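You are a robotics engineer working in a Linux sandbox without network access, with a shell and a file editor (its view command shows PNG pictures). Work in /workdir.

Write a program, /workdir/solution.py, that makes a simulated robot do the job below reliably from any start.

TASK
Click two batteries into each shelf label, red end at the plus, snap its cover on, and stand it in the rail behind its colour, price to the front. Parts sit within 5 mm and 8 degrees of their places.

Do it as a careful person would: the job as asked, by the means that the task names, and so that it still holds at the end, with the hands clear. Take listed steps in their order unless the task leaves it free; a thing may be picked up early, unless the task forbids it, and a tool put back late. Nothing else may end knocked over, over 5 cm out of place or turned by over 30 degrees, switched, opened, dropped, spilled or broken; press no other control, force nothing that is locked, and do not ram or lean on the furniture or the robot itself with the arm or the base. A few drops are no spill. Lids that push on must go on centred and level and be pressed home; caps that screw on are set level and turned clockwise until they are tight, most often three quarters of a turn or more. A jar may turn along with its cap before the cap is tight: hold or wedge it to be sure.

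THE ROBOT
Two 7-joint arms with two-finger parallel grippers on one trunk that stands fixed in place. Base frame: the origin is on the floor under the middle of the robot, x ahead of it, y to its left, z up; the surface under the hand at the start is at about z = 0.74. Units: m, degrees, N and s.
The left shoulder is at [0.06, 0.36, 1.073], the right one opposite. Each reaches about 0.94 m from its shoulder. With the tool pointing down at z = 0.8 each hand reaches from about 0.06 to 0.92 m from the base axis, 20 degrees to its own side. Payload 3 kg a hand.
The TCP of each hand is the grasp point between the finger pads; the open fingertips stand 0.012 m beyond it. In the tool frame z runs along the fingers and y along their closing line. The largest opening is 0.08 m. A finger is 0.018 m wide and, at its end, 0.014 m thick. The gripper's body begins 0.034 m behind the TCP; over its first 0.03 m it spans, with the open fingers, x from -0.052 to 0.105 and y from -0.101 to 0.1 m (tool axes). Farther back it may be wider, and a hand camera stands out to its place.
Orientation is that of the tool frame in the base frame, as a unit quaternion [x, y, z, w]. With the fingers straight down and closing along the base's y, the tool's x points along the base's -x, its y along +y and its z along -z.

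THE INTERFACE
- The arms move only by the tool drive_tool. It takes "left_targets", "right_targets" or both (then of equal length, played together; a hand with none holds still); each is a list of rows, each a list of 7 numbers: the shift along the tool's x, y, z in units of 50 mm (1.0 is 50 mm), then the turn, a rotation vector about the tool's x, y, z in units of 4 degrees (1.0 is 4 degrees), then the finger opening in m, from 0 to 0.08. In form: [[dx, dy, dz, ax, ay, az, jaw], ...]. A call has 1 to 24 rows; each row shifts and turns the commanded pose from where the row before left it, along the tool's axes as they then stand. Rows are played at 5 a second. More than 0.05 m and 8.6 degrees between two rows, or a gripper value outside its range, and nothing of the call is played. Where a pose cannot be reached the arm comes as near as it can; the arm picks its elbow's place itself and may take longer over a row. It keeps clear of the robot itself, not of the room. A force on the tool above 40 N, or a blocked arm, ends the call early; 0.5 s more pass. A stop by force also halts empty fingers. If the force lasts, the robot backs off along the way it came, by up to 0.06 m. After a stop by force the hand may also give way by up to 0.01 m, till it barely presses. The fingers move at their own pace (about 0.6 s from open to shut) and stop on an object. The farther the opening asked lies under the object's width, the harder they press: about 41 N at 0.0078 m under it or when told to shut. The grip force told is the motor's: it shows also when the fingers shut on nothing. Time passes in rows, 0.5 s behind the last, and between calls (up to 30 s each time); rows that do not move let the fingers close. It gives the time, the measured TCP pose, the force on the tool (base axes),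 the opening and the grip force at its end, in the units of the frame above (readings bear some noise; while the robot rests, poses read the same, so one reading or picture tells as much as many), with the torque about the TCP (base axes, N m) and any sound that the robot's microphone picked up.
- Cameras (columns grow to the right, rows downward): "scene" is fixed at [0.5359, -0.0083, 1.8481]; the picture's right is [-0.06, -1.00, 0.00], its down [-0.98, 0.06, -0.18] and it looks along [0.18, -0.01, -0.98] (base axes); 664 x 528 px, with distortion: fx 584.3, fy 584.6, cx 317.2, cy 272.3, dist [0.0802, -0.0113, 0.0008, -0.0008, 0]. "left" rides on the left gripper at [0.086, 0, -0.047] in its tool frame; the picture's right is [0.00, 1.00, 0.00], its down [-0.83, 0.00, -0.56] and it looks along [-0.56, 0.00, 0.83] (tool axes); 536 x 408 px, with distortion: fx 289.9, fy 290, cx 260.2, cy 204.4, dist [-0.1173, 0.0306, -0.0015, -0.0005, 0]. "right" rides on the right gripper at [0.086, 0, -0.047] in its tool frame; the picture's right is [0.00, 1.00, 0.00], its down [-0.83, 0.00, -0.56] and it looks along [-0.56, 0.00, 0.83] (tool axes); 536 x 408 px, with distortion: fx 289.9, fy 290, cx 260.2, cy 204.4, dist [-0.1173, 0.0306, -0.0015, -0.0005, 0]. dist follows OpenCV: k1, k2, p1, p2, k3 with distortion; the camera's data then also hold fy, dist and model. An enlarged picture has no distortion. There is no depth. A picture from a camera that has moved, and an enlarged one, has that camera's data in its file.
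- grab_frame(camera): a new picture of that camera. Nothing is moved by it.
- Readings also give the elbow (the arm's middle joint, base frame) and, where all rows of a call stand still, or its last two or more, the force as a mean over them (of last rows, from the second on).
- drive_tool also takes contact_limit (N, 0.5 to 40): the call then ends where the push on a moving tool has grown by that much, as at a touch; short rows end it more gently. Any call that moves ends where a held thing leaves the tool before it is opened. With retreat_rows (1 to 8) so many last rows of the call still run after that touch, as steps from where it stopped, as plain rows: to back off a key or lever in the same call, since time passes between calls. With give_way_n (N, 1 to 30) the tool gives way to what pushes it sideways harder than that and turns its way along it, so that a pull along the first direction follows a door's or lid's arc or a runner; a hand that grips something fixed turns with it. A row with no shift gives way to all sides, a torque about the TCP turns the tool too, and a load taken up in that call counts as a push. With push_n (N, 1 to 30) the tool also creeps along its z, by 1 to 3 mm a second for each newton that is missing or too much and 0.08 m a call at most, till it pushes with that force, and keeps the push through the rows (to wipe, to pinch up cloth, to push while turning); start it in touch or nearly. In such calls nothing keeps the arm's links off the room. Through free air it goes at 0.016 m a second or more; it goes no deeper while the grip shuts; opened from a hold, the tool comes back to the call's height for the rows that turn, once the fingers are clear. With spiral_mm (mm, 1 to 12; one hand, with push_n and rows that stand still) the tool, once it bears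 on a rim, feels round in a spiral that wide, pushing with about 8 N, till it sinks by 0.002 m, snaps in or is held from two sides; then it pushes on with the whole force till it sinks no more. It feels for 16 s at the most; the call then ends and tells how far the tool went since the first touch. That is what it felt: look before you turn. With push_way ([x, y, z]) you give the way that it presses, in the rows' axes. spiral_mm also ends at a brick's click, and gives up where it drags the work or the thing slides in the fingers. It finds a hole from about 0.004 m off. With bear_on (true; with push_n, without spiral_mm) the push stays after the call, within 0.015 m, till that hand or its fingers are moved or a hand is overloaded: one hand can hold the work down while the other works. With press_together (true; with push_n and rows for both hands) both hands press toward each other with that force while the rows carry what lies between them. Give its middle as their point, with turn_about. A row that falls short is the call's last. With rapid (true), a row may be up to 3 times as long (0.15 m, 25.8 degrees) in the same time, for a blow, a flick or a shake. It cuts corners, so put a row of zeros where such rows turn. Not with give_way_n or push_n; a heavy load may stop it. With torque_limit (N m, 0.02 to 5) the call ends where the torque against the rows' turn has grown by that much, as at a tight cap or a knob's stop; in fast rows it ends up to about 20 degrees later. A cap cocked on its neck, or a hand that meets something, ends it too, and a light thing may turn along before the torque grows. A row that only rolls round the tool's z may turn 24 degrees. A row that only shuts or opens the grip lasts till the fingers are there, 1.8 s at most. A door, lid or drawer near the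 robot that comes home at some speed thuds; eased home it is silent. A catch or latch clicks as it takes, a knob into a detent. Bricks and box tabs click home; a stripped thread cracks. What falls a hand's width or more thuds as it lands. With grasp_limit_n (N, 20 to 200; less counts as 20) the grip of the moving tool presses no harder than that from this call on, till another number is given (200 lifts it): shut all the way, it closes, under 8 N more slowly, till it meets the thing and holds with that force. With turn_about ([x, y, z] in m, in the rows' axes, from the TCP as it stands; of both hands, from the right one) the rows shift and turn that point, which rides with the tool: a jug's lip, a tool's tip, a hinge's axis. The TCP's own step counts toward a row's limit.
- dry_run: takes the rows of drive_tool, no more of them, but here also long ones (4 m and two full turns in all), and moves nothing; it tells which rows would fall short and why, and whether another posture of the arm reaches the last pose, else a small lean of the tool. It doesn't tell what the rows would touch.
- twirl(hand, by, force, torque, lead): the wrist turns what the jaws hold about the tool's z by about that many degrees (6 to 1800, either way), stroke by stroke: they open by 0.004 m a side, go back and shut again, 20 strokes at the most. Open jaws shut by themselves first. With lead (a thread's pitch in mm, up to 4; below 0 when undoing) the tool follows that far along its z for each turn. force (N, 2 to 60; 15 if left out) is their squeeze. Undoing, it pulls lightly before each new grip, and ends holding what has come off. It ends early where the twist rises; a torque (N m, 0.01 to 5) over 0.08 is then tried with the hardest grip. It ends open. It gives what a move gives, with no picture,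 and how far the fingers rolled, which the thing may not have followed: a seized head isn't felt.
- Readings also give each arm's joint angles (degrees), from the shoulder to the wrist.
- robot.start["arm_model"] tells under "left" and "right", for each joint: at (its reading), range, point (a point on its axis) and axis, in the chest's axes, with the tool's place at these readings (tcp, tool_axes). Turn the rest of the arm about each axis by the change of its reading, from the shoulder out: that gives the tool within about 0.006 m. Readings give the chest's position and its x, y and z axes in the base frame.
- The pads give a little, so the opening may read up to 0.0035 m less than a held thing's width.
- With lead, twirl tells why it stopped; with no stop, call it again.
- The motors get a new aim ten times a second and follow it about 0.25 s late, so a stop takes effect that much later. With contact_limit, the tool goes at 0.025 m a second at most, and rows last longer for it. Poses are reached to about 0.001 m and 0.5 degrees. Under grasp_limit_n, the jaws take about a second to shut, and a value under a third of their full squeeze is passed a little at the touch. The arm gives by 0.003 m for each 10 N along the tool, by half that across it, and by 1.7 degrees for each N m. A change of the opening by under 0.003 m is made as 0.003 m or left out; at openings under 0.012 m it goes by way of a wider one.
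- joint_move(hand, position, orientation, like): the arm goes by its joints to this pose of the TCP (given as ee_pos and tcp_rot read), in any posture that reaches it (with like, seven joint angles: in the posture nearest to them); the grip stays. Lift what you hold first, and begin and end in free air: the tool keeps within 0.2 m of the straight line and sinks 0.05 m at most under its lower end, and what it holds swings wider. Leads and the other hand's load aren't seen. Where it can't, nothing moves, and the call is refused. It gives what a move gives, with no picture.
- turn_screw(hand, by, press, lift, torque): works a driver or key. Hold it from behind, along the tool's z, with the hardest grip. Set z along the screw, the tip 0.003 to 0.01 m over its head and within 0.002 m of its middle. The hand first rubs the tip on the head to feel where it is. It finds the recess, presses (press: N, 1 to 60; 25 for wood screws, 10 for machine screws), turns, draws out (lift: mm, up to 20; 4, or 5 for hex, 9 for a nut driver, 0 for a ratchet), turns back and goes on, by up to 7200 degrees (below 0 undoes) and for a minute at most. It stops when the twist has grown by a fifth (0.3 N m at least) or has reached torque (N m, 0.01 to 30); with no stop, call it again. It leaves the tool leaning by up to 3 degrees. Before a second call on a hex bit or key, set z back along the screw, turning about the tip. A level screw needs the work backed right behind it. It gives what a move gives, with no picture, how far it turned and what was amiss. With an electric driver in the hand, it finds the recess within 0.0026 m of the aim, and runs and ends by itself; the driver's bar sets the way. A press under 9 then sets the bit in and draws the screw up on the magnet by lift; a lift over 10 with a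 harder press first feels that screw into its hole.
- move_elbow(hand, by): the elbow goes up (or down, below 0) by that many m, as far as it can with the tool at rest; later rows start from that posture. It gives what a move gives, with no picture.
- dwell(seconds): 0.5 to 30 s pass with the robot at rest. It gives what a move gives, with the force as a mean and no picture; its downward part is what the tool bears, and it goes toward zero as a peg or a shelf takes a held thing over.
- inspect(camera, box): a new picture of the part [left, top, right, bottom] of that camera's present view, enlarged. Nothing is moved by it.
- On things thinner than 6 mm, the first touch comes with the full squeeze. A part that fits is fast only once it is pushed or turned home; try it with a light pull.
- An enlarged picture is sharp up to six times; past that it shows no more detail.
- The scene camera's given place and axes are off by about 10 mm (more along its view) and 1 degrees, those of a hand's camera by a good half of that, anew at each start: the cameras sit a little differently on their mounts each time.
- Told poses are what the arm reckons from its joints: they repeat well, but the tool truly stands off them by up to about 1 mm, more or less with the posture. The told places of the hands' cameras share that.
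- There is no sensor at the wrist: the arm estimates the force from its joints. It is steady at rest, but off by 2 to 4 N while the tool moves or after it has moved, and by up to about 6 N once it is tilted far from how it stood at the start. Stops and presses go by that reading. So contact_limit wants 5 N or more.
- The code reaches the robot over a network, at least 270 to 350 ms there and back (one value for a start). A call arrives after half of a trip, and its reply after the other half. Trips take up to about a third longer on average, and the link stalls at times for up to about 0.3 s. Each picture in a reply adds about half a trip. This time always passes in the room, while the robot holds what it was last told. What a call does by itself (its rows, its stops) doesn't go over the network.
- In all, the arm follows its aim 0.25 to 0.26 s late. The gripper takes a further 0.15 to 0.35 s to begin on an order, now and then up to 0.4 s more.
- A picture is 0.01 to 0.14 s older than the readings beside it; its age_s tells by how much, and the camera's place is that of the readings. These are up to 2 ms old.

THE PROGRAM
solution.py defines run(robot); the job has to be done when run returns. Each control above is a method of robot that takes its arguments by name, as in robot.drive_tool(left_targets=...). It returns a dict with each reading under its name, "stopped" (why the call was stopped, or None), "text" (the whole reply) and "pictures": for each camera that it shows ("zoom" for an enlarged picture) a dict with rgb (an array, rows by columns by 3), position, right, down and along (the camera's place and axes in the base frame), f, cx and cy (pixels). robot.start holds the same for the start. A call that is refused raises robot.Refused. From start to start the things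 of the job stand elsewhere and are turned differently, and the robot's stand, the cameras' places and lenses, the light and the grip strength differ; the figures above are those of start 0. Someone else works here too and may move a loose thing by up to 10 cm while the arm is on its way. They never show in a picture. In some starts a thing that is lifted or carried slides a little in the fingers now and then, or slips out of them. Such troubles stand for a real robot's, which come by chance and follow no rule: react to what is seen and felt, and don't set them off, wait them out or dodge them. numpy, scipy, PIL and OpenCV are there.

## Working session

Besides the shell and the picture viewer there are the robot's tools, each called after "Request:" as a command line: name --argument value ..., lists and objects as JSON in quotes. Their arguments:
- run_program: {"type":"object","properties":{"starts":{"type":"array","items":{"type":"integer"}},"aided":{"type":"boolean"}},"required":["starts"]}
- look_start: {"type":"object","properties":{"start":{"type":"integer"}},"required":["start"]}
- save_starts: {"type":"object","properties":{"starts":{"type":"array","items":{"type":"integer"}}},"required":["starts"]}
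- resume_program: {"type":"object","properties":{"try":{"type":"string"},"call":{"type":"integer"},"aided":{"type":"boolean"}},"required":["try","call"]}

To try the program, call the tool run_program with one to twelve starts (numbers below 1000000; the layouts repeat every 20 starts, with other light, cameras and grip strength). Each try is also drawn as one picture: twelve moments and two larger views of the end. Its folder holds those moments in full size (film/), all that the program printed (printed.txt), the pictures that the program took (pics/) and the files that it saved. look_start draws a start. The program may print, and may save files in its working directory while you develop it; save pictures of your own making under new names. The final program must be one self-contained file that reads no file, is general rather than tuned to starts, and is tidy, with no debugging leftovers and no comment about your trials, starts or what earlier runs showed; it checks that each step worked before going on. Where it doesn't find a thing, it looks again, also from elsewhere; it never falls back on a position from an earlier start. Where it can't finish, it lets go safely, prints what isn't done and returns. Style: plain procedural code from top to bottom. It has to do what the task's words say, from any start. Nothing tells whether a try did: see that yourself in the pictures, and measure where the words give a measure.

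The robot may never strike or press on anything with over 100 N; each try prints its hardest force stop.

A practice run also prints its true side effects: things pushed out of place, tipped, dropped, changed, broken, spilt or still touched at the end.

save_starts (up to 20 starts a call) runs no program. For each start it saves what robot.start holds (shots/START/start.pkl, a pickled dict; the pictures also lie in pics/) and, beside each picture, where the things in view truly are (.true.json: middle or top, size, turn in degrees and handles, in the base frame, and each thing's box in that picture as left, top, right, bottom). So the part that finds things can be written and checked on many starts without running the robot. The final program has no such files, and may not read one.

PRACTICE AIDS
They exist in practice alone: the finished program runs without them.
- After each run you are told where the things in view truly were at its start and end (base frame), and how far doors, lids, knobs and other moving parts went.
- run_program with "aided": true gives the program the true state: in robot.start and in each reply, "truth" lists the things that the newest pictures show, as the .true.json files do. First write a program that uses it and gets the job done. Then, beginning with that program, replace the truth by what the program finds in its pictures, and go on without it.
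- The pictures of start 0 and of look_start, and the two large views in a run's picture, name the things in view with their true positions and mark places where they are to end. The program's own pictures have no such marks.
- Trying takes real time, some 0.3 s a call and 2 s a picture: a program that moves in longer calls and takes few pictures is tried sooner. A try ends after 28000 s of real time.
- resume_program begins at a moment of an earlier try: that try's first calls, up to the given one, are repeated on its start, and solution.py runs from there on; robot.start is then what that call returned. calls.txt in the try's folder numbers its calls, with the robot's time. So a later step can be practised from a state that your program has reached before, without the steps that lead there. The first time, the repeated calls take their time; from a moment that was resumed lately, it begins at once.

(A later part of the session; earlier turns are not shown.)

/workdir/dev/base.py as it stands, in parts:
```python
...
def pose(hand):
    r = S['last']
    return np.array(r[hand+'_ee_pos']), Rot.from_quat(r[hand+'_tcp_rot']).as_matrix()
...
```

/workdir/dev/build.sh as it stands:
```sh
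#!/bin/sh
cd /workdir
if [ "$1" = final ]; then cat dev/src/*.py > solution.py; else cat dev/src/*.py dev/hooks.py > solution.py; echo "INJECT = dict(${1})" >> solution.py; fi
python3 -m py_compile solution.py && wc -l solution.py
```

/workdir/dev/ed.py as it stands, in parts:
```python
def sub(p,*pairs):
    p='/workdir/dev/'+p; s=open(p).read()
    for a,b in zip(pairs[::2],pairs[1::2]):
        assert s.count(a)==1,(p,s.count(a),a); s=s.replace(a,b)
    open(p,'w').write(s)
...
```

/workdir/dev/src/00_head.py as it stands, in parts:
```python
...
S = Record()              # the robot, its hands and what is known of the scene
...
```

```bash
cd /workdir; cat dev/src/40_scene.py
```

```text
# --------------------------------------------------------------------- scene
# A thing has a pose, a model, the ways it usually lies ("rests"), the ways it
# may lie on something else ("perches"), how far it can be turned either way,
# and the ways to take it ("grasps").

FACE_UP = frame(z=PLATE[2] + COVER[2], roll=180)


def grasps_at(tips, width, offsets, cost=0.0):
    """Ways to close the fingers along y with their tips at this pose; the plainest cost least."""
    return [Record(width=width, cost=cost + 12 * abs(offset) + abs(lean) / 50,
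                   pose=tips @ pointing(offset, 0, 0.00015 * abs(lean), spin, lean) @ frame(z=-FINGERTIP))
            for lean in (0, 20, -20) for offset in {sign * each for each in offsets for sign in (1, -1)}
            for spin in (0, 180)]


def new_battery(pose=None):
    grasps = (grasps_at(frame(z=-0.0024), 2 * BATTERY_RADIUS, (0, 0.008, 0.015, 0.022))
              + grasps_at(frame(z=-0.0024, yaw=90), BATTERY_LENGTH + 0.001, (0, 0.0055), 0.5))
    heights = CRADLE_AXIS, BATTERY_RADIUS, PLATE[2] + BATTERY_RADIUS + BATTERY_REST
    return Record(kind="battery", name="battery", tone="blue", pose=pose, model=battery_model(), turn=180,
                  rests=[frame(z=height) for height in heights], perches=[], grasps=grasps)


def new_cover(pose=None):
    grasps = (grasps_at(frame(z=0.0032), COVER[1], (0, 0.012, 0.022))
              + grasps_at(frame(z=0.0032, yaw=90), COVER[0], (0, 0.012, 0.022), 0.1))
    return Record(kind="cover", name="cover", tone="slate", pose=pose, model=cover_top_model(), turn=90,
                  rests=[frame()], perches=[frame(z=0.013)], grasps=grasps)


def new_label(colour):
    tag = Record(kind="rail", name=f"{colour} tag", tone=colour, pose=None, model=tag_model(colour),
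                 turn=48, rests=[frame(z=TAG_HEIGHT)], perches=[])
    label = Record(kind="label", name=f"{colour} label", tone=colour, pose=None, turn=180,
                   tag=tag, done=False)
    return equip(label, [], False)


def equip(label, filled, covered):
    """Note which parts a label has; its looks, rests and grasps follow from that."""
    label.filled, label.covered = filled, covered
    label.model = label_model(label.tone, filled, covered)
    label.rests = [frame(), FACE_UP] if covered else [frame()]
    label.perches = [frame(z=0.013) @ rest for rest in label.rests]
    tips = ([frame(0.003, 0, 0.0052), frame(z=0.009, roll=180)] if covered
            else [frame(0.003, 0, 0.0023)])
    label.grasps = [grasp for each in tips for grasp in grasps_at(each, PLATE[1], (0, 0.015, 0.027))]
    return label


def standing_pose(label):
    return label.tag.pose @ frame(POCKET_X - PLATE[2] / 2, 0, PLATE[0] / 2 - 0.0005, pitch=90)


def face_up(pose):
    return pose[2, 2] < 0


def loose_things():
    return S.batteries + S.covers + [label for label in S.labels if label.pose is not None and not label.done]


def known_things():
    things = S.labels + [label.tag for label in S.labels] + S.batteries + S.covers
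    return [thing for thing in things if thing.pose is not None]


def bulk(thing):
    return moved(thing.model.boxes, thing.pose)


def obstacles(*ignored):
    return S.cradles + [each for thing in known_things() if thing not in ignored for each in bulk(thing)]


def level_with(height):
    """A box that fills all room up to this height over the board."""
    return box((0, 2), (-2, 2), (0, S.board_top + height))


def plain_view(picture):
    """The view of a picture, with the camera where the picture says it is."""
    return make_view(picture, camera_pose(picture), white_balance(picture["rgb"]))


def look(hand, *things):
    """A view from a hand's camera; it is enlarged round the given things, if there are any."""
    if hand.load:
        hand.load.pose = hand.pose @ hand.hold
    camera = hand.pose @ hand.mount
    if things:
        points = np.vstack([carry(thing.pose, thing.model.edges["point"]) for thing in things])
        pixels = project(Record(**{**vars(hand.whole), "camera": camera}), points)
        size = np.array(hand.whole.rgb.shape[1::-1])
        low = np.clip(pixels.min(axis=0) - 35, 0, size - 100)
        high = np.clip(pixels.max(axis=0) + 35, low + 100, size)
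        reply = S.robot.inspect(camera=hand.name, box=[int(each) for each in (*low, *high)])
        picture = reply["pictures"]["zoom"]
    else:
        picture = S.robot.grab_frame(camera=hand.name)["pictures"][hand.name]
    if hand.gains is None:
        hand.gains = white_balance(picture["rgb"])
    view = make_view(picture, camera, hand.gains,
                     grown(moved(finger_boxes(hand.width), hand.pose), 0.0015))
    view.hand, view.tool = hand, hand.pose
    return view


def past(view, boxes):
    """The same view, knowing that these boxes hide what is behind them."""
    return Record(**{**vars(view), "blockers": view.blockers + grown(boxes, 0.001)})


def inside_board(pose):
    """How far a pose is from the nearest edge of the board; below 0 it is outside."""
    return min(*(pose[:2, 3] - S.board[:, 0]), *(S.board[:, 1] - pose[:2, 3]))


def ground_at(pose):
    return S.board_top - BOARD_THICKNESS * (inside_board(pose) < 0)


def nearest_rest(thing, pose):
    return min(thing.rests, key=lambda rest: abs(ground_at(pose) + rest[2, 3] - pose[2, 3])
               + (face_up(rest) != face_up(pose)))


def possible(thing, pose):
    """Whether a loose thing can be at a pose: not inside the rail or a label, nor part of a label."""
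    if thing.kind == "rail":
        return True
    labels = [label for label in S.labels if label.pose is not None]
    solids = [label.tag for label in S.labels if label.tag.pose is not None]
    if thing.kind == "cover":
        if any(label.covered and gap(pose, label.pose @ cover_seat()) < 0.025 for label in labels):
            return False
    if thing.kind == "battery":
        solids += labels
        seats = [label.pose @ battery_seat(bay) for label in labels for bay in label.filled]
        if any(gap(pose, seat) < 0.007 and pose[:3, 0] @ seat[:3, 0] > 0.9 for seat in seats):
            return False
    return all(clearance(moved(thing.model.boxes, pose), bulk(solid)) > -0.004 for solid in solids)


def measure(view, thing, guess):
    """Fit a thing near a guess. It is taken to lie flat, unless it clearly is propped up."""
    pose, share = fit(view, thing.model, guess, (0.01, 0.01, 0.006),
                      (0 if thing.kind == "battery" else 6, 6, 8))
    ground, rest, eye = ground_at(pose), nearest_rest(thing, guess), view.camera[:3, 3]
    spot = eye + (pose[:3, 3] - eye) * (eye[2] - ground - rest[2, 3]) / (eye[2] - pose[2, 3])
    lying = fit(view, thing.model, frame(*spot[:2], ground, heading(pose[:3, 0])) @ rest,
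                (0.005, 0.005, 0), (0, 0, 5), 0.002)
    propped = pose[2, 3] > ground + rest[2, 3] + 0.0015
    return surest(each for each in (lying, (pose if propped else lying[0], 0.84 * share))
                  if possible(thing, each[0]))


def locate(view, thing, middle, radius):
    """The best pose of a thing that lies near middle, and its agreement; its usual rest comes first."""
    best = None, 0.0
    for rest in thing.rests + thing.perches:
        if best[1] < 0.8:
            found = surest(measure(view, thing, pose) for pose in search(view, thing, rest, middle, radius))
            best = found if found[1] > 1.12 * best[1] else best
    return best


def sight(view, thing):
    """Measure a thing that should be about where it was seen last."""
    blocked = past(view, [each for other in known_things() if other is not thing
                          and gap(other.pose, thing.pose) < 0.1 for each in bulk(other)])
    pose, share = measure(blocked, thing, thing.pose)
    for each in (blocked, view):
        if share < 0.85:
            other = locate(each, thing, thing.pose[:3, 3], 0.03)
            pose, share = other if other[1] > share + 0.05 else (pose, share)
    if share < GLIMPSED or share < FOUND and not alike(pose, thing.pose, 0.004, 4):
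        raise Setback(f"the {thing.name} is not where it was")
    thing.pose = pose


def examine(hand, thing, viewpoint):
    """Measure a thing from close by, and return the view."""
    make_room_for(hand)
    travel(hand, viewpoint)
    view = look(hand, thing)
    sight(view, thing)
    return view


def find_board(views):
    """The board's outline, from the largest green area in these views."""
    xs, ys = np.arange(0.2, 1.1, 0.005), np.arange(-0.95, 0.95, 0.005)
    green = np.max([top_view(view, xs, ys, S.board_top)[..., TONES.index("green")]
                    for view in views], axis=0)
    mask = cv2.morphologyEx((green > 0.6).astype(np.uint8), cv2.MORPH_OPEN, np.ones((3, 3)))
    count, regions = cv2.connectedComponents(cv2.dilate(mask, np.ones((21, 21))))
    if count < 2:
        raise Setback("the board is not in sight")
    rows, columns = np.nonzero(mask & (regions == np.bincount(regions[mask > 0]).argmax()))
    S.board = np.array([np.percentile(xs[rows], (0.3, 99.7)), np.percentile(ys[columns], (0.2, 99.8))])


def blobs(view, tone, width):
    """The middles of patches of a tone that are at least this wide, on and round the board."""
    cell, own = 0.002, view.camera[1, 3]
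    xs = np.arange(S.board[0, 0] - 0.04, S.board[0, 1] + 0.05, cell)
    ys = np.arange(own - 0.27, own + 0.27, cell)
    mask = top_view(view, xs, ys, S.board_top + 0.01)[..., TONES.index(tone)] > 0.5
    mask = cv2.morphologyEx(np.pad(mask, 4).astype(np.uint8), cv2.MORPH_CLOSE, np.ones((3, 3)))
    depth = cv2.GaussianBlur(cv2.distanceTransform(mask, cv2.DIST_L2, 3), (0, 0), 1.0)[4:-4, 4:-4].copy()
    middles = []
    while depth.max() * cell > width / 2 and len(middles) < 16:
        row, column = np.unravel_index(depth.argmax(), depth.shape)
        middles.append(np.array([xs[row], ys[column]]))
        cv2.circle(depth, (int(column), int(row)), int((0.02 + width) / cell), 0, -1)
    return [middle for middle in middles if abs(middle[1] - own) < 0.24]


def detect(views, thing, width, radius, enough=FOUND):
    """The poses at which such a thing shows; the surest comes first."""
    found = []
    for view in views:
        for middle in blobs(view, thing.tone, width):
            if not any(share > 0.8 and norm(pose[:2, 3] - middle) < radius for pose, share in found):
                found.append(locate(view, thing, middle, radius))
    poses = []
    for pose, share in sorted(found, key=lambda each: -each[1]):
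        if share > enough and all(gap(pose, other) > width + 0.012 for other in poses):
            poses.append(pose)
    return poses


def read_rail(views):
    """Find the rail by its row of tags; the labels that stand in it go with it.

    The order of the colours is settled once all three have shown in one picture.
    """
    tags = [(view, label, pose) for view in views for label in S.labels
            for pose in detect([view], label.tag, 0.008, 0.03)]
    fits = []
    for order in S.orders:
        slots = {colour: frame(y=POCKET_PITCH * (index - 1)) for index, colour in enumerate(order)}
        rail = Record(kind="rail", rests=[frame(z=TAG_HEIGHT)],
                      model=joined([placed(tag_model(colour), slots[colour]) for colour in order]))
        for view, label, pose in tags:
            pose = measure(view, rail, pose @ inv(slots[label.tone]))[0]
            fits.append((pose, agreement(view, rail.model, pose, spared=0), order, slots))
    if surest(fits)[1] < 0.3:
        raise Setback("the rail is not in sight")
    pose, share, order, slots = surest(fits)
    if share > 0.75:
        S.orders = [order]
    for label in S.labels:
        label.tag.pose = pose @ slots[label.tone]
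        if label.done:
            label.pose = standing_pose(label)


def find_label(views, label):
    """Find a lying label. After a pop, one that does not show with its cover may have lost it."""
    for covered in (True, False) if label.covered and S.popped else (label.covered,):
        for pose in detect(views, equip(new_label(label.tone), label.filled, covered), 0.008, 0.04, GLIMPSED):
            equip(label, label.filled, covered)
            return pose
    return None


def read_scene(views):
    """Find the rail, the labels and the loose parts in the views of a survey."""
    read_rail(views)
    for label in S.labels:
        if not label.done:
            label.pose = find_label(views, label)
    bare = [label for label in S.labels if not label.covered]
    empty_bays = sum(2 - len(label.filled) for label in bare)
    S.covers = [new_cover(pose) for pose in detect(views, new_cover(), 0.03, 0.025)[:len(bare)]]
    S.batteries = [new_battery(pose) for pose in detect(views, new_battery(), 0.004, 0.02)[:empty_bays]]


def calibrate(hand, views):
    """Find how the camera sits on the hand, from pictures of a label taken from several sides."""
    for label in S.labels:
        label.pose = find_label(views, label)
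    labels = [label for label in S.labels if label.pose is not None]
    if not labels:
        raise Setback("no label is in sight")
    label = min(labels, key=lambda each: norm(each.pose[:3, 3] - hand.shoulder))
    way = label.pose[:3, 3] - hand.shoulder
    outward = frame(*label.pose[:2, 3], S.board_top, yaw=heading(way) + 10 * S.variation,
                    pitch=np.interp(norm(way[:2]), (0.5, 0.78), (14, -16)))
    make_room_for(hand)
    sightings, pose = [], label.pose
    for aside, distance, spin, lean in ((0.07, 0.13, 0, 0), (-0.07, 0.13, 0, 0), (0, 0.085, 0, -18),
                                        (0, 0.09, 0, 18), (0, 0.07, 80, 0), (0, 0.07, -80, 0)):
        travel(hand, outward @ frame(pitch=-lean) @ pointing(0, aside, distance, spin))
        view = look(hand, label)
        pose, share = surest(fit(view, label.model, guess, (0.01,) * 3, (2, 2, 8), 0.008)
                             for guess in [pose] + search(view, label, frame(), pose[:3, 3], 0.03))
        if share < FOUND:
            raise Setback(f"the {label.name} is not where it was")
        sightings.append((view, match_edges(view, label.model, pose, 0.001)))

    def errors(steps):
        off = [steps[:3] / 0.02, steps[3:6] / 0.05]
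        for view, match in sightings:
            view.camera = view.tool @ hand.mount @ nudge(steps[:6])
            off.append(softened(misfit(view, match, pose @ nudge(steps[6:]))[match.found]))
        return np.concatenate(off)

    steps = least_squares(errors, np.zeros(12), x_scale=0.001).x
    errors(steps)
    label.pose = pose @ nudge(steps[6:])
    if min(agreement(view, label.model, label.pose) for view, _ in sightings) < 0.45:
        raise Setback(f"the {label.name} has moved between two pictures")
    hand.mount = hand.mount @ nudge(steps[:6])
    hand.level = S.board_top + label.pose[2, 3] - ground_at(label.pose)
    S.board_top = np.mean([each.level for each in S.hands if each.level])
    for view in views:
        view.camera = view.tool @ view.hand.mount


def survey():
    """Look along the whole board from above."""
    if S.board is None:
        find_board([plain_view(S.robot.grab_frame(camera=name)["pictures"][name])
                    for name in ("scene", "left", "right")])
    x, y = S.board.mean(axis=1) + (-0.1 + 0.035 * S.variation, 0.04 * S.variation)
    views = []
    for hand, offset in ((S.left, 0.34), (S.left, 0.11), (S.right, -0.11), (S.right, -0.36)):
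        make_room_for(hand)
        hand.opening = 0.08
        travel(hand, pointing(x, y + offset, S.board_top + 0.2, 15 * S.variation))
        views.append(look(hand))
    find_board(views)
    for hand in (S.right, S.left):
        if hand.level is None:
            calibrate(hand, views)
    read_scene(views)


def look_closer():
    """Measure the loose things one by one, as some may have fallen next to or on others."""
    for thing in sorted(loose_things(), key=lambda each: (each in S.labels, each.pose[1, 3])):
        hand = S.left if thing.pose[1, 3] > 0 else S.right
        outward = heading(thing.pose[:3, 3] - hand.shoulder)
        back = max(0.01, norm(thing.pose[:2, 3] - hand.shoulder[:2]) - 0.76)
        above = pointing(*thing.pose[:2, 3], S.board_top + 0.1, outward) @ frame(back, yaw=20 * S.variation)
        try:
            examine(hand, thing, above)
        except Setback:
            S.batteries, S.covers = ([each for each in parts if each is not thing]
                                     for parts in (S.batteries, S.covers))
```

```bash
cd /workdir; cat dev/src/50_steps.py
```

```text
# ------------------------------------------------------------------ handling

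def fit_for(hand, pose, opening, others):
    """How well a hand can work at a pose, by reach and room, up to 1; below 0 it cannot."""
    body = moved(finger_boxes(opening) + palm_boxes(), pose)
    ground = [box(*S.board, (0, S.board_top - 0.001)), level_with(-BOARD_THICKNESS - 0.001)]
    return min(1.0, ease(hand, pose), clearance(body, others) / 0.005, clearance(body, ground) / 0.003)


def best_way(things, seats, hands, grasps=None):
    """The hand and grasp that best take one of these things to one of these seats."""
    best = Record(score=-np.inf, margin=-np.inf)
    for thing in things:
        others = obstacles(thing)
        for hand, grasp in product(hands, sorted(grasps or thing.grasps, key=lambda each: each.cost)):
            goal = thing.pose @ grasp.pose
            cost = grasp.cost + norm(goal[:3, 3] - hand.shoulder) + gap(thing.pose, seats[0])
            cost += 0.7 * sum(alike(goal, earlier, 0.004, 10) for earlier in S.failed)
            if goal[2, 2] > -0.5 or 2 - cost < best.score:
                continue
            taking = fit_for(hand, goal, grasp.width + GAPE, others)
            for seat in seats if taking > 0 else ():
                end = seat @ grasp.pose
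                placing = fit_for(hand, end, grasp.width + RELEASE, others)
                spins = [bearing(hand, pose)[1] for pose in (hand.pose, goal, end)]
                score = (taking + placing - cost - np.abs(np.diff(spins)).sum() / 3000
                         - np.degrees(norm(bearing(hand, end)[0])) / 60)
                if placing > 0 and score > best.score:
                    best = Record(score=score, margin=min(taking, placing), hand=hand, thing=thing,
                                  grasp=grasp, seat=seat)
    return best if best.margin > 0 else None


def viewpoint(hand, goal):
    """From here the camera sees what lies at a goal, past the fingers and what they hold."""
    height, ahead = (0.03, 0.035) if hand.load else (0.055, 0.025)
    return frame(z=height) @ goal @ frame(-ahead)


def pick_up(way, seats, hands, grasps=None):
    """Look at a thing closely and take it; returns the way as it then is best."""
    for _ in range(3):
        hand, thing, S.aim = way.hand, way.thing, way.thing.pose @ way.grasp.pose
        hand.opening = way.grasp.width + GAPE
        examine(hand, thing, viewpoint(hand, S.aim))
        way = best_way([thing], seats, hands, grasps)
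        if way is None:
            raise Setback(f"no hand can take the {thing.name}")
        if way.hand is hand and alike(S.aim, thing.pose @ way.grasp.pose, 0.02, 25):
            break
    else:
        raise Setback(f"the {thing.name} does not stay in one place")
    S.aim, thing.origin = thing.pose @ way.grasp.pose, thing.pose
    take(hand, thing, way.grasp, (0, 0, -1))
    if thing.kind == "battery" and nearest_rest(thing, thing.pose) is thing.rests[0] and not perched(thing):
        S.cradles += moved([box((-0.012, 0.012), (-0.009, 0.009), (-CRADLE_AXIS, -0.0065))], thing.pose)
    move(hand, frame(z=0.02) @ hand.pose, stride=0.008)
    return way


def take(hand, thing, grasp, way):
    hand.opening = grasp.width + GAPE
    if feel_to(hand, thing.pose @ grasp.pose, way) > 0.002:
        raise Setback(f"the fingers met something on the way to the {thing.name}")
    grip(hand, 0.0)
    if not grasp.width - 0.004 < hand.width < grasp.width + 0.002:
        grip(hand, grasp.width + GAPE)
        raise Setback(f"the fingers did not close on the {thing.name}")
    hand.load, hand.hold, hand.span = thing, inv(grasp.pose), grasp.width


def outline(thing):
    """The model for a thing that is off the board."""
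    return cover_model() if thing.kind == "cover" else thing.model


def check_load(hand, view):
    """Measure how the held thing sits between the fingers.

    A battery is seen almost end on, so only small slides of it can be measured.
    """
    thing = hand.load
    model = placed(outline(thing), hand.hold)
    pose, share = fit(view, model, view.tool, (0.003, 0.0003, 0.001), (0.3, 3, 0.3))
    if share < 0.8 and thing.kind != "battery":
        slid = surest(fit(view, model, view.tool @ frame(x, pitch=pitch),
                          (0.004, 0.0003, 0.003), (0.3, 6, 0.3))
                      for x in (-0.006, 0, 0.006) for pitch in (-10, 0, 10))
        pose, share = slid if slid[1] > max(0.7, share + 0.1) else (pose, share)
    if share > 0.4:
        hand.hold = inv(view.tool) @ pose @ hand.hold
    thing.pose = view.tool @ hand.hold


def let_go(hand):
    hand.load.pose = hand.pose @ hand.hold
    hand.load = None
    grip(hand, hand.span + RELEASE)


def set_down(hand, seat):
    """Lower the held thing to just over its seat, and let it go there."""
    thing, goal = hand.load, frame(z=0.0008) @ seat @ inv(hand.hold)
    if ease(hand, goal) < -0.2 or feel_to(hand, goal) > 0.003:
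        raise Setback(f"the {thing.name} cannot be set down")
    let_go(hand)
    thing.pose = seat
    move(hand, frame(z=0.016) @ hand.pose, stride=0.006)


def press_home(hand, home, way_in):
    """Press with shut fingers towards their pose at home, harder each time, until there is a snap."""
    hand.opening = 0.0
    move(hand, frame(z=way_in + 0.003) @ home, rest=True)
    unloaded = hand.push
    drive(hand, [frame(z=-0.004) @ home], 0.0012)
    for _ in range(7):
        if S.snapped or hand.push - unloaded > 30:
            break
        drive(hand, [frame(z=hand.pose[2, 3] - home[2, 3] - 0.0022) @ home], 0.0012)
    drive(hand, [frame(z=0.02) @ hand.pose], 0.008)


def pass_on(label, giver, taker, grasp):
    """One hand holds a label tipped in the air, and the other takes it from there."""
    meeting = frame(min(label.origin[0, 3], label.tag.pose[0, 3] - 0.13),
                    np.clip(label.origin[1, 3], -0.3, 0.1), S.board_top + 0.11, yaw=90, pitch=55)
    travel(giver, meeting @ inv(giver.hold))
    label.pose = giver.pose @ giver.hold
    taker.opening = 0.08
    travel(taker, meeting @ grasp.pose @ frame(z=-0.06))
    view = past(look(taker, label), moved(finger_boxes(giver.width), giver.pose))
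    label.pose, share = surest(
        fit(view, label.model, label.pose @ frame(pitch=pitch), (0.005,) * 3, (3, 5, 3), 0.006)
        for pitch in (0, -10, 10))
    if share < 0.4:
        raise Setback(f"the {label.name} is not in the {giver.name} hand as it should be")
    take(taker, label, grasp, (label.pose @ grasp.pose)[:3, 2])
    giver.load = None
    grip(giver, PLATE[1] + 2 * GAPE)
    drive(giver, [giver.pose @ frame(z=-0.08)], 0.02)
    park(giver)


def back_grasp():
    """How the left hand holds a covered label."""
    return Record(pose=pointing(0.003, 0, 0.0172, 180), width=PLATE[1], cost=0.0)


def head_grasp(label, lean=None):
    """How the right hand holds a label for the rail; it leans more the farther it has to reach."""
    distance = norm(standing_pose(label)[:2, 3] - S.right.shoulder[:2])
    lean = lean or np.interp(distance, (0.72, 0.77, 0.81, 0.87), (12, 15, 22, 33))
    return Record(pose=frame(-0.029, 0, 0.005, pitch=-90) @ pointing(lean=lean), width=PLATE[1], cost=0.0)


def recover():
    """Lift the hands, put back what they still hold, and take them out of the way."""
    for hand in S.hands:
        if hand.load:
            drive(hand, [frame(z=0.025) @ hand.pose], 0.01)
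        elif not hand.parked:
            drive(hand, [hand.pose @ frame(z=-0.05)], 0.015)
    check_grips()
    if S.right.load and (S.right.load.origin @ inv(S.right.hold))[2, 2] > -0.5:
        pass_on(S.right.load, S.right, S.left, back_grasp())
    for hand in sorted(S.hands, key=lambda each: each.load is not None):
        if hand.load:
            goal = frame(z=0.001) @ hand.load.origin @ inv(hand.hold)
            travel(hand, frame(z=0.025) @ goal)
            feel_to(hand, goal)
            let_go(hand)
            move(hand, frame(z=0.016) @ hand.pose, stride=0.006)
        park(hand)


# ---------------------------------------------------------------- laying out

def for_the_rail(label, place):
    """The hand and grasp with which a covered label at this place starts for the rail."""
    return (S.right, head_grasp(label, 45)) if face_up(place) else (S.left, back_grasp())


def comfort(thing, place, others):
    """How well a thing at this place suits its next step; below 0 it does not."""
    if thing.kind == "label" and thing.covered:
        hand, grasp = for_the_rail(thing, place)
        ends = [place, standing_pose(thing)] if face_up(place) else [place]
        return min(fit_for(hand, end @ grasp.pose, grasp.width + GAPE, others) for end in ends) - 0.2
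    zone = [box((-0.060, 0.045), (-0.052, 0.052), (0.002, 0.045)),
            box((-0.125, 0.110), (-0.108, 0.108), (0.045, 0.1))]
    margins = [clearance(moved(zone, place), others) / 0.01, inside_board(place) / 0.03 - 1.7]
    if thing.kind == "label":
        margins += [ease(S.right, place @ pointing(z=0.02))]
        margins += [ease(S.left, place @ pointing(z=0.02, spin=spin)) for spin in (90, 180, 270)]
        # With the bays pointing at the robot, a loose battery rolls along the board and not off it.
        margins += [10 * (abs(place[0, 1]) - 0.8)]
    return min(margins)


def lay_out(thing, avoided=()):
    """Lay a thing at a free place near by that suits its next step; tells whether that was possible."""
    others = obstacles(thing) + list(avoided)
    rest = FACE_UP if face_up(thing.pose) else min(thing.rests, key=lambda each: each[2, 3])
    yaws = (90, 60, 120) if thing.kind == "label" and rest is not FACE_UP else (0, 30, 150, 180)
    places = [(frame(x, y, S.board_top, yaw) @ rest, yaws.index(yaw))
              for x in np.arange(S.board[0, 0] + 0.06, S.board[0].mean(), 0.02)
              for y in np.arange(S.board[1].mean() - 0.22, S.board[1].mean() + 0.22, 0.02) for yaw in yaws]
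    rated = [(comfort(thing, place, others), place, rank) for place, rank in places
             if inside_board(place) > 0.05 and clearance(moved(thing.model.boxes, place), others) > 0.01]
    rated.sort(key=lambda each: gap(each[1], thing.pose) + 0.15 * each[2] - min(each[0], 1.5))
    for place in [place for suits, place, _ in rated if suits > 0.2][:40]:
        way = best_way([thing], [place], S.hands)
        if way and way.margin > 0.15:
            way = pick_up(way, [place], S.hands)
            travel(way.hand, viewpoint(way.hand, place @ way.grasp.pose))
            check_load(way.hand, look(way.hand, thing))
            set_down(way.hand, place)
            return True
    return False


def slide_clear(thing):
    """Slide a thing that no hand can take towards free room, with the fingertips on its top."""
    others, points = obstacles(thing), carry(thing.pose, thing.model.edges["point"])

    def room(shift):
        return sum(min(0.03, clearance(moved(bulk(thing), frame(*shift * part)), others),
                       inside_board(frame(*shift * part) @ thing.pose)) for part in (0.3, 0.6, 1))

    shift = frame(*max((0.04 * frame(yaw=yaw)[:3, 0] for yaw in range(0, 360, 20)), key=room))
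    tips = frame(*thing.pose[:2, 3], points[:, 2].max())
    ways = [(hand, tips @ pointing(spin=spin, lean=lean) @ frame(z=-FINGERTIP))
            for lean in (0, 20) for hand in S.hands for spin in range(0, 360, 30)]
    margins = [min(fit_for(hand, each, 0, others) for each in (pose, shift @ pose)) for hand, pose in ways]
    if max(margins) > 0:
        hand, pose = ways[np.argmax(margins)]
        make_room_for(hand)
        hand.opening = 0.0
        travel(hand, frame(z=0.03) @ pose)
        feel_to(hand, frame(z=0.001) @ pose)
        drive(hand, [hand.pose], rest=True, push_n=5)
        drive(hand, [shift @ hand.pose], 0.004, push_n=5)
        move(hand, frame(z=0.02) @ hand.pose, stride=0.008)
    raise Setback(f"no hand could take the {thing.name} where it lay")


def perched(thing):
    """Whether a thing lies on another one, rather than on the board or in its cradle."""
    height = thing.pose[2, 3] - ground_at(thing.pose) - nearest_rest(thing, thing.pose)[2, 3]
    others = [each for other in known_things() if other is not thing for each in bulk(other)]
    return abs(height) > 0.001 or clearance(moved(bulk(thing), frame(z=-0.01)), others) < -0.001


def tidy_up():
    """Lift off what has come to lie on something else, from the top down."""
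    look_closer()
    things = sorted(filter(perched, loose_things()), key=lambda thing: -bulk(thing)[0][0][2, 3])
    for thing in things:
        if not lay_out(thing, grown(bulk(thing), 0.02)):
            slide_clear(thing)
    if things:
        survey()
        look_closer()


# ------------------------------------------------------------------- the job

def choose_label():
    """The label to work on next, laid out for the work if need be."""
    labels = [label for label in S.labels if not label.done and label.pose is not None]
    if not labels:
        raise Setback("a label is not in sight")
    labels.sort(key=lambda label: (-len(label.filled) - label.covered, -label.pose[1, 3]))
    for label in labels:
        level = abs(label.pose[2, 2]) > 0.995
        if level and comfort(label, label.pose, obstacles(label)) >= 0 or lay_out(label):
            return label
    slide_clear(labels[0])


def add_part(label, parts, seats, top, way_in):
    """Lay one of the loose parts over a seat of the label, and press it home."""
    if not parts:
        raise Setback("a part is not in sight")
    S.snapped = False
    seats = [label.pose @ frame(z=way_in) @ seat for seat in seats]
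    way = best_way(parts, seats, S.hands)
    if way is None and any(lay_out(part) for part in parts):
        way = best_way(parts, seats, S.hands)
    if way is None:
        slide_clear(parts[0])
    way = pick_up(way, seats, S.hands)
    hand, part, seat = way.hand, way.thing, inv(label.pose) @ way.seat
    travel(hand, viewpoint(hand, way.seat @ way.grasp.pose))
    view = look(hand, part, label)
    check_load(hand, view)
    sight(view, label)
    set_down(hand, label.pose @ seat)
    move(hand, viewpoint(hand, part.pose @ way.grasp.pose), rest=True)
    pose, share = fit(look(hand, part), outline(part), part.pose, (0.005, 0.005, 0.001), (0.5, 3, 5), 0.005)
    if share < 0.3 or share > FOUND and not alike(pose, part.pose, 0.0025, 5):
        raise Setback(f"the {part.name} does not lie squarely over its seat")
    home = pointing(*part.pose[:2, 3], label.pose[2, 3] + top + FINGERTIP, bearing(hand, hand.pose)[1])
    press_home(hand, home, way_in)
    if not S.snapped:
        raise Setback(f"the {part.name} did not snap in")
    parts.remove(part)
    return hand, home


def check_parts(hand, label, home):
    """Look at a label, and strike off the parts that it is seen to lack."""
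    hand.opening = 0.08
    view = examine(hand, label, viewpoint(hand, home))
    share = agreement(view, label.model, label.pose)
    for filled in ([0, 1], [0], [1], []):
        if (set(filled) <= set(label.filled)
                and agreement(view, label_model(label.tone, filled), label.pose) > share + 0.1):
            equip(label, filled, False)
            raise Setback(f"a part has come off the {label.name}")


def add_battery(label):
    bay = min({0, 1} - set(label.filled))
    seats = [battery_seat(bay) @ frame(roll=roll) for roll in (0, 12, -12)]
    hand, home = add_part(label, S.batteries, seats, PLATE[2] + 2 * BATTERY_RADIUS, BATTERY_REST)
    check_parts(hand, equip(label, label.filled + [bay], False), home)


def add_cover(label):
    seats = [cover_seat() @ frame(yaw=yaw) for yaw in (0, 180)]
    hand, home = add_part(label, S.covers, seats, PLATE[2] + COVER[2], COVER_REST)
    check_parts(hand, equip(label, label.filled, True), home)


def take_by_the_head(label):
    """Get a label into the right hand; one that lies on its face is lifted and passed by the left."""
    hand, grasp = for_the_rail(label, label.pose)
    way = best_way([label], [label.pose], [hand], [grasp])
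    if way is None:
        raise Setback(f"no hand can take the {label.name}")
    pick_up(way, [label.pose], [hand], [grasp])
    S.popped = False
    if hand is S.left:
        pass_on(label, S.left, S.right, head_grasp(label))
    if S.popped:
        raise Setback(f"a part has come off the {label.name}")


def stand_in_rail(label):
    """Bring a label over its pocket from in front, look at both, and lower it in."""
    hand, tag = S.right, label.tag
    goal = standing_pose(label) @ inv(hand.hold)
    travel(hand, frame(*-0.11 * tag.pose[:2, 0], 0.02) @ goal)
    travel(hand, frame(z=0.028) @ goal)
    view = look(hand, label, tag)
    check_load(hand, view)
    sight(view, tag)
    goal = frame(z=0.001) @ standing_pose(label) @ inv(hand.hold)
    if feel_to(hand, goal, distance=0.02) > 0.003:
        note(S.robot.drive_tool(right_targets=[[0, 0, 0, 0, 0, 0, hand.opening]] * 2,
                                push_n=6, spiral_mm=3, push_way=(-hand.pose[2, :3]).tolist()))
        check_grips()
    if hand.pose[2, 3] - goal[2, 3] > 0.003:
        raise Setback(f"the {label.name} does not go into its pocket")
    let_go(hand)
    move(hand, hand.pose @ frame(z=-0.03), stride=0.008)


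def check_standing(label):
    """Look at a pocket from in front, and note whether its label stands in it."""
    hand, tag = S.right, label.tag
    label.pose, label.done, hand.opening = standing_pose(label), False, 0.08
    make_room_for(hand)
    travel(hand, label.pose @ head_grasp(label).pose @ frame(0.02, 0, -0.072))
    view = look(hand, label, tag)
    sight(view, tag)
    pose, share = surest(fit(past(view, bulk(tag)), label.model, guess, (0.003,) * 3, (2, 4, 2))
                         for guess in (standing_pose(label), standing_pose(label) @ frame(z=0.003, pitch=3)))
    if share < GLIMPSED or not alike(pose, standing_pose(label), 0.0045, 7):
        raise Setback(f"the {label.name} does not stand in the rail")
    label.done = True


def work():
    for label in S.labels:
        if label.covered and label.pose is None:
            check_standing(label)
    while not all(label.done for label in S.labels):
        label = choose_label()
        while len(label.filled) < 2:
            add_battery(label)
        if not label.covered:
            add_cover(label)
        take_by_the_head(label)
        stand_in_rail(label)
        check_standing(label)
    for label in S.labels:
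        check_standing(label)


def begin(robot):
    S.robot, S.snapped, S.popped = robot, False, False
    S.board, S.board_top, S.orders = None, TABLE_TOP + BOARD_THICKNESS, list(permutations(COLOURS))
    S.left, S.right = S.hands = [
        Record(name=name, side=side, shoulder=np.array([0.06, 0.36 * side, 1.073]), opening=0.08,
               load=None, parked=False, level=None, gains=None)
        for name, side in (("left", 1), ("right", -1))]
    S.labels = [new_label(colour) for colour in COLOURS]
    S.batteries, S.covers, S.cradles, S.failed, S.aim = [], [], [], [], frame()
    note(robot.start)
    for hand in S.hands:
        hand.first_joints, hand.whole = hand.joints, plain_view(robot.start["pictures"][hand.name])
        hand.mount = inv(hand.pose) @ hand.whole.camera


def finish():
    """Leave the hands empty and clear; what cannot be put back is lowered to the board."""
    try:
        recover()
    except (Setback, S.robot.Refused):
        for hand in S.hands:
            if hand.load:
                drive(hand, [frame(z=S.board_top - hand.pose[2, 3]) @ hand.pose], 0.005, contact_limit=6)
                let_go(hand)
            drive(hand, [raised(hand.pose, 0.2)], 0.015)


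def run(robot):
    begin(robot)
    for round_number in range(ROUNDS):
        S.variation = (0, 1, -1)[round_number % 3]      # each round looks from other places
        try:
            if round_number:
                recover()
            survey()
            if round_number:
                tidy_up()
            work()
            break
        except (Setback, robot.Refused) as setback:
            S.failed.append(S.aim)
            print(f"Looking again: {setback}.")
    finish()
    for label in S.labels:
        if not label.done:
            print(f"Not done: the {label.name} has {len(label.filled)} batteries and "
                  f"{'its' if label.covered else 'no'} cover, and does not stand in the rail.")
```

```bash
cd /workdir/dev; python3 - <<'E'
from ed import *
sub('src/40_scene.py','(each in S.labels, each.pose[1, 3])','(each.kind == "label", each.pose[1, 3])')
E
cd ..; sh dev/build.sh; cat dev/lg.sh dev/res.py; ls runs | tail -5
```

```text
1529 solution.py
#!/bin/sh
# lg.sh run from to : compact log between call numbers
awk -v a=${2:-0} -v b=${3:-99999} '/^\[[0-9]+ /{n=substr($1,2)+0} n>=a && n<=b' /workdir/runs/$1/log.txt | grep -v "inspect\|press z\|feel short -\?0\.\|  way \|closed" | sed 's/  */ /g; s/\[ /[/g; s/ \]/]/g; s/ q \[.*//' | cut -c1-${W:-170}
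import sys,glob,re,json
for d in sorted(glob.glob('/workdir/runs/%03d_*'%int(sys.argv[1]))):
    print(d.split('/')[-1], open(d+'/printed.txt').read().strip().replace('\n',' | ')[:600])
021_start27
021_start29
022_start26
023_start26
024_start26
```

Request:
run_program --starts '[26,27,29,20]' --aided true

```text
start 26: the program ran to its end; ended at 1351 s after 646 calls; force stops 0; side effects: none; picture: runs/028_start26/film.png
truly, at the start (base frame, m): shelf label middle [0.573, -0.234, 0.755], turned 67.0 degrees; shelf label middle [0.594, -0.009, 0.755], turned 65.0 degrees; shelf label middle [0.586, -0.15, 0.755], turned 90.0 degrees; battery middle [0.713, 0.21, 0.761], turned -90.0 degrees; battery middle [0.713, 0.11, 0.761], turned 90.0 degrees; battery cover middle [0.73, -0.434, 0.755], turned 8.0 degrees; battery middle [0.633, 0.21, 0.761], turned 90.0 degrees; battery middle [0.633, 0.11, 0.761], turned -90.0 degrees; battery cover middle [0.639, -0.547, 0.755], turned -61.0 degrees; battery middle [0.553, 0.21, 0.761], turned -90.0 degrees; battery middle [0.553, 0.11, 0.761], turned 90.0 degrees; battery cover middle [0.557, -0.42, 0.755], turned -114.0 degrees; label rail middle [0.728, -0.15, 0.761], turned -90.0 degrees; green kit board middle [0.633, -0.15, 0.749], turned -90.0 degrees; shelf label leaflet middle [0.965, -0.187, 0.873], turned -95.0 degrees
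truly, at the end (base frame, m): shelf label middle [0.733, -0.054, 0.798], turned 90.0 degrees; shelf label middle [0.733, -0.149, 0.798], turned 90.0 degrees; shelf label middle [0.733, -0.245, 0.798], turned 90.0 degrees; battery cover middle [0.741, -0.245, 0.805], turned -90.0 degrees; battery middle [0.74, -0.054, 0.816], turned 90.0 degrees; battery middle [0.739, -0.054, 0.795], turned 90.0 degrees; battery cover middle [0.741, -0.054, 0.806], turned -90.0 degrees; battery cover middle [0.741, -0.149, 0.805], turned 90.0 degrees; green kit board middle [0.633, -0.15, 0.749], turned -90.0 degrees
Looking again: the battery has slipped out of the left hand.
Looking again: the battery has slipped out of the left hand.
Looking again: the battery has slipped out of the right hand.
Looking again: the fingers did not close on the battery.
Looking again: the pink label has slipped out of the right hand.
Looking again: the fingers did not close on the battery.
calls 646 looks 155 time 1351.3 cpu 229

start 27: the program ran to its end; ended at 1293 s after 655 calls; force stops 0; side effects: none; picture: runs/028_start27/film.png
truly, at the start (base frame, m): shelf label middle [0.536, -0.26, 0.755], turned 90.0 degrees; shelf label middle [0.536, -0.04, 0.755], turned 90.0 degrees; shelf label middle [0.539, -0.126, 0.755], turned 84.0 degrees; battery middle [0.663, 0.21, 0.761], turned -90.0 degrees; battery middle [0.663, 0.11, 0.761], turned 90.0 degrees; battery cover middle [0.689, -0.444, 0.755], turned 21.0 degrees; battery middle [0.583, 0.21, 0.761], turned 90.0 degrees; battery middle [0.583, 0.11, 0.761], turned -90.0 degrees; battery cover middle [0.583, -0.51, 0.755], turned -90.0 degrees; battery middle [0.503, 0.21, 0.761], turned -90.0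 degrees; battery middle [0.503, 0.11, 0.761], turned 90.0 degrees; battery cover middle [0.476, -0.425, 0.755], turned -166.0 degrees; label rail middle [0.678, -0.15, 0.761], turned -90.0 degrees; green kit board middle [0.583, -0.15, 0.749], turned -90.0 degrees; shelf label leaflet middle [0.93, -0.194, 0.873], turned -82.0 degrees
truly, at the end (base frame, m): shelf label middle [0.683, -0.054, 0.798], turned 90.0 degrees; shelf label middle [0.683, -0.149, 0.798], turned 90.0 degrees; shelf label middle [0.683, -0.245, 0.798], turned 90.0 degrees; battery middle [0.69, -0.054, 0.816], turned 90.0 degrees; battery cover middle [0.691, -0.054, 0.805], turned -90.0 degrees; battery middle [0.689, -0.054, 0.795], turned 90.0 degrees; battery cover middle [0.691, -0.245, 0.806], turned -90.0 degrees; battery cover middle [0.691, -0.149, 0.806], turned 90.0 degrees; green kit board middle [0.583, -0.15, 0.749], turned -90.0 degrees; label rail middle [0.678, -0.15, 0.761], turned -90.0 degrees
Looking again: the yellow label has slipped out of the right hand.
Looking again: the cover has slipped out of the right hand.
Looking again: the battery has slipped out of the left hand.
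Looking again: the pink label has slipped out of the right hand.
Looking again: the cover cannot be set down.
calls 655 looks 151 time 1292.6 cpu 214

start 29: the program ran to its end; ended at 798 s after 422 calls; force stops 0; side effects: none; picture: runs/028_start29/film.png
truly, at the start (base frame, m): shelf label middle [0.636, -0.31, 0.755], turned 90.0 degrees; shelf label middle [0.643, -0.07, 0.755], turned -57.0 degrees; shelf label middle [0.659, -0.207, 0.755], turned -163.0 degrees; battery middle [0.763, 0.16, 0.761], turned -90.0 degrees; battery middle [0.763, 0.06, 0.761], turned 90.0 degrees; battery cover middle [0.761, -0.489, 0.755], turned -24.0 degrees; battery middle [0.683, 0.16, 0.761], turned 90.0 degrees; battery middle [0.683, 0.06, 0.761], turned -90.0 degrees; battery cover middle [0.682, -0.608, 0.755], turned -88.0 degrees; battery middle [0.603, 0.16, 0.761], turned -90.0 degrees; battery middle [0.603, 0.06, 0.761], turned 90.0 degrees; battery cover middle [0.609, -0.467, 0.755], turned -95.0 degrees; green kit board middle [0.683, -0.2, 0.749], turned -90.0 degrees; label rail middle [0.778, -0.2, 0.761], turned -90.0 degrees
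truly, at the end (base frame, m): shelf label middle [0.783, -0.104, 0.798], turned 90.0 degrees; shelf label middle [0.783, -0.201, 0.798], turned 90.0 degrees; shelf label middle [0.783, -0.295, 0.798], turned 90.0 degrees; battery middle [0.79, -0.104, 0.816], turned 90.0 degrees; battery middle [0.789, -0.104, 0.795], turned 90.0 degrees; battery cover middle [0.791, -0.295, 0.806], turned -90.0 degrees; battery middle [0.789, -0.295, 0.795], turned 90.0 degrees; battery middle [0.79, -0.295, 0.816], turned 90.0 degrees; battery cover middle [0.791, -0.104, 0.806], turned -90.0 degrees; battery middle [0.789, -0.201, 0.795], turned 90.0 degrees; battery middle [0.79, -0.201, 0.816], turned 90.0 degrees; battery cover middle [0.791, -0.201, 0.806], turned -90.0 degrees; green kit board middle [0.683, -0.2, 0.749], turned -90.0 degrees
calls 422 looks 73 time 798.0 cpu 89

start 20: the program ran to its end; ended at 811 s after 424 calls; force stops 0; side effects: none; picture: runs/028_start20/film.png
truly, at the start (base frame, m): shelf label middle [0.699, -0.201, 0.755], turned 154.0 degrees; shelf label middle [0.7, 0.026, 0.755], turned 81.0 degrees; shelf label middle [0.686, -0.1, 0.755], turned 90.0 degrees; battery middle [0.813, 0.26, 0.761], turned -90.0 degrees; battery middle [0.813, 0.16, 0.761], turned 90.0 degrees; battery cover middle [0.826, -0.377, 0.755], turned 46.0 degrees; battery middle [0.733, 0.26, 0.761], turned 90.0 degrees; battery middle [0.733, 0.16, 0.761], turned -90.0 degrees; battery cover middle [0.733, -0.46, 0.755], turned -90.0 degrees; battery middle [0.653, 0.26, 0.761], turned -90.0 degrees; battery middle [0.653, 0.16, 0.761], turned 90.0 degrees; battery cover middle [0.643, -0.36, 0.755], turned -90.0 degrees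; green kit board middle [0.733, -0.1, 0.749], turned -90.0 degrees; label rail middle [0.828, -0.1, 0.761], turned -90.0 degrees
truly, at the end (base frame, m): shelf label middle [0.833, -0.004, 0.798], turned 90.0 degrees; shelf label middle [0.833, -0.099, 0.798], turned 90.0 degrees; shelf label middle [0.833, -0.194, 0.798], turned 90.0 degrees; battery middle [0.84, -0.004, 0.816], turned 90.0 degrees; battery middle [0.839, -0.004, 0.795], turned 90.0 degrees; battery cover middle [0.841, -0.004, 0.806], turned -90.0 degrees; battery middle [0.839, -0.194, 0.795], turned 90.0 degrees; battery middle [0.84, -0.194, 0.816], turned 90.0 degrees; battery cover middle [0.841, -0.194, 0.806], turned -90.0 degrees; battery middle [0.839, -0.099, 0.795], turned 90.0 degrees; battery middle [0.84, -0.099, 0.816], turned 90.0 degrees; battery cover middle [0.841, -0.099, 0.806], turned -90.0 degrees
calls 424 looks 74 time 810.9 cpu 98
```

```bash
cd /workdir; dev/lg.sh 028_start26 | grep -v "look [0-9]" | grep -E "SETBACK|==|scene|^ |heard|take|feel" | head -150
```

```text
[0 0s] == survey 
[38 110s] scene board [[460.0, 800.0], [-580.0, 270.0]] 
 pink label [574.2 -233. 747.7 -23.2] 
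 yellow label [593.3 -8.8 747.7 -24.3] 
 teal label [586.3 -147.4 747.7 0.5] 
 pink tag [701.5 -53.9 760.2 0.4] 
 yellow tag [702.2 -148.9 760.2 0.4] 
 teal tag [703. -243.9 760.2 0.4] 
 battery [552.2 209.4 760.9 -90.5] 
 battery [632.2 207.7 760.9 90.7] 
 battery [711.4 106.6 760.9 87.6] 
 battery [631.1 110.4 760.9 -90.] 
 battery [551.7 109.2 760.9 90.] 
 battery [711.4 208.4 760.9 -90.6] 
 cover [557.3 -420. 747.7 -23.6] 
 cover [639.5 -546.5 747.7 29.8] 
 cover [730.6 -433.4 747.7 -81.9]
[38 110s] == lay_out yellow label
[55 171s] == add_battery yellow label
[76 209s] * drive_tool ['left_targets'] None ['heard: snap']
[79 212s] == add_battery yellow label
[88 229s] !! SETBACK the battery has slipped out of the left hand [0.95, 0.95]
[88 229s] == recover 
[90 235s] == survey 
[99 250s] scene board [[465.0, 800.0], [-575.0, 275.0]] 
 pink label [573.5 -233.6 747.7 -23.2] 
 yellow label [598.8 -15.8 747.7 89.8] 
 teal label [584.4 -150.2 747.7 -0.6] 
 pink tag [701.1 -53.9 760.2 0.4] 
 yellow tag [701.8 -148.9 760.2 0.4] 
 teal tag [702.4 -243.9 760.2 0.4] 
 battery [631.9 207.2 760.9 89.8] 
 battery [552. 208.9 760.9 -90.2] 
 battery [719.1 104.4 753. 88.] 
 battery [711.8 208.7 760.9 -90.] 
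 battery [715.6 -245.8 766.8 -89.2] 
 cover [557. -419.8 747.7 -23.9] 
 cover [729.9 -432.9 747.7 -81.5] 
 cover [639.5 -546.9 747.7 29.5]
[99 250s] == look_closer 
[107 278s] !! SETBACK the battery is not where it was [0.0, 0.0]
[123 304s] == add_battery yellow label
[133 327s] !! SETBACK the battery has slipped out of the left hand [0.97, 0.97]
[133 327s] == recover 
[137 337s] == survey 
[146 353s] scene board [[465.0, 800.0], [-575.0, 275.0]] 
 pink label [574.5 -232.4 747.7 -23.4] 
 yellow label [597.6 -15.8 747.7 89.7] 
 teal label [583.6 -152.1 747.7 -0.4] 
 pink tag [701.9 -54.2 760.2 0.3] 
 yellow tag [702.3 -149.2 760.2 0.3] 
 teal tag [702.8 -244.2 760.2 0.3] 
 battery [631.7 207.8 760.9 91.] 
 battery [577.1 90.4 753. -104.] 
 battery [563.1 9.4 760.9 -171.] 
 battery [710.4 107. 760.9 86.2] 
 battery [711.8 209.1 760.9 -90.8] 
 cover [557.2 -420. 747.7 -23.8] 
 cover [730.2 -433.6 747.7 -82.1] 
 cover [639.4 -546.6 747.7 29.3]
[146 353s] == look_closer 
[170 422s] == lay_out battery
[183 447s] !! SETBACK the battery has slipped out of the right hand [0.0]
[183 447s] == recover 
[185 452s] == survey 
[194 467s] scene board [[465.0, 800.0], [-575.0, 275.0]] 
 pink label [573.8 -233. 747.7 -23.1] 
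 yellow label [598.4 -16.2 747.7 89.5] 
 teal label [584.1 -152.5 747.7 -0.4] 
 pink tag [701.2 -54. 760.2 0.4] 
 yellow tag [701.8 -149. 760.2 0.4] 
 teal tag [702.4 -244. 760.2 0.4] 
 battery [631.7 207.3 760.9 89.9] 
 battery [711.5 106.6 760.9 87.1] 
 battery [577. 89.9 753. -104.7] 
 battery [621.4 -346.4 760.9 150.8] 
 battery [711.2 208.2 760.9 -88.4] 
 cover [556.9 -419.9 747.7 -23.7] 
 cover [639.4 -547.1 747.7 29.3] 
 cover [729.4 -433.1 747.7 -82.1]
[194 467s] == look_closer 
[218 532s] == add_battery yellow label
[227 552s] !! SETBACK the fingers did not close on the battery [0.94, 0.94]
[227 552s] == recover 
[229 557s] == survey 
[238 572s] scene board [[465.0, 800.0], [-575.0, 275.0]] 
 pink label [573.9 -233.4 747.7 -23.1] 
 yellow label [598.1 -16.4 747.7 89.4] 
 teal label [583.5 -149.9 747.7 -0.7] 
 pink tag [702.4 -53.6 760.2 0.2] 
 yellow tag [702.7 -148.6 760.2 0.2] 
 teal tag [703.1 -243.6 760.2 0.2] 
 battery [631.8 207.1 760.9 89.8] 
 battery [714.2 -235.3 766.8 -89.8] 
 battery [711. 108. 760.9 89.2] 
 battery [711.8 208.7 760.9 -90.2] 
 battery [623.5 -345.6 760.9 150.6] 
 cover [557.1 -419.4 747.7 -23.9] 
 cover [730.2 -433. 747.7 -81.8] 
 cover [638.9 -547. 747.7 29.2]
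[238 572s] == look_closer 
[248 605s] !! SETBACK the battery is not where it was [0.0, 0.0]
[262 630s] == add_battery yellow label
[283 668s] * drive_tool ['left_targets'] None ['heard: snap']
[286 672s] == add_cover yellow label
[310 716s] * drive_tool ['right_targets'] None ['heard: snap']
[313 719s] == take_by_the_head yellow label
[326 749s] take [573.3 -18.4 857.6 90. 54.6 0.2] err [0.3 -0.3 -0.] trueyaw 180.0 tilt 55 [0.86, 0.86, 0.86]
[335 771s] == stand_in_rail yellow label
[344 787s] == check_standing yellow label
[346 789s] == lay_out teal label
[362 814s] == add_battery teal label
[382 848s] * drive_tool ['right_targets'] None ['heard: snap']
[385 851s] == add_battery teal label
[407 894s] * drive_tool ['left_targets'] None ['heard: snap']
[410 897s] == add_cover teal label
[434 941s] * drive_tool ['right_targets'] None ['heard: snap']
[437 944s] == take_by_the_head teal label
[449 970s] take [573.6 -113. 857.4 90.5 54.8 -0.3] err [-0.5 -0.9 0.7] trueyaw -179.0 tilt 55 [0.67, 0.66, 0.68]
[458 990s] == stand_in_rail teal label
[467 1007s] == check_standing teal label
[469 1008s] == lay_out pink label
[481 1028s] !! SETBACK the pink label has slipped out of the right hand [1.0]
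[481 1028s] == recover 
[484 1036s] == survey 
[493 1051s] scene board [[465.0, 800.0], [-575.0, 275.0]] 
 pink label [565.8 -168.5 747.7 89.7] 
 yellow label [723.9 -149.3 797.7 0.5] 
 teal label [724.7 -244.3 797.7 0.5] 
 pink tag [701. -54.5 760.2 0.5] 
 yellow tag [701.9 -149.5 760.2 0.5] 
 teal tag [702.7 -244.5 760.2 0.5] 
 battery [631.9 207.8 760.9 90.7] 
 battery [572.3 93.5 760.9 -105.9] 
 cover [639.1 -547. 747.7 29.1]
[493 1051s] == look_closer 
[503 1080s] == add_battery pink label
[512 1098s] !! SETBACK the fingers did not close on the battery [0.56, 0.63, 0.97, 0.67, 0.56, 0.63]
[512 1098s] == recover 
[514 1104s] == survey 
[523 1120s] scene board [[465.0, 800.0], [-575.0, 275.0]] 
 pink label [565.3 -168.2 747.7 89.9] 
 yellow label [724.5 -148.6 797.7 0.5] 
 teal label [725.3 -243.6 797.7 0.5] 
 pink tag [701.7 -53.8 760.2 0.5] 
 yellow tag [702.5 -148.8 760.2 0.5] 
 teal tag [703.3 -243.8 760.2 0.5] 
 battery [630.8 208.2 760.9 89.6] 
 battery [576.6 90.8 753. -105.2] 
 cover [639.5 -547.1 747.7 29.3]
```

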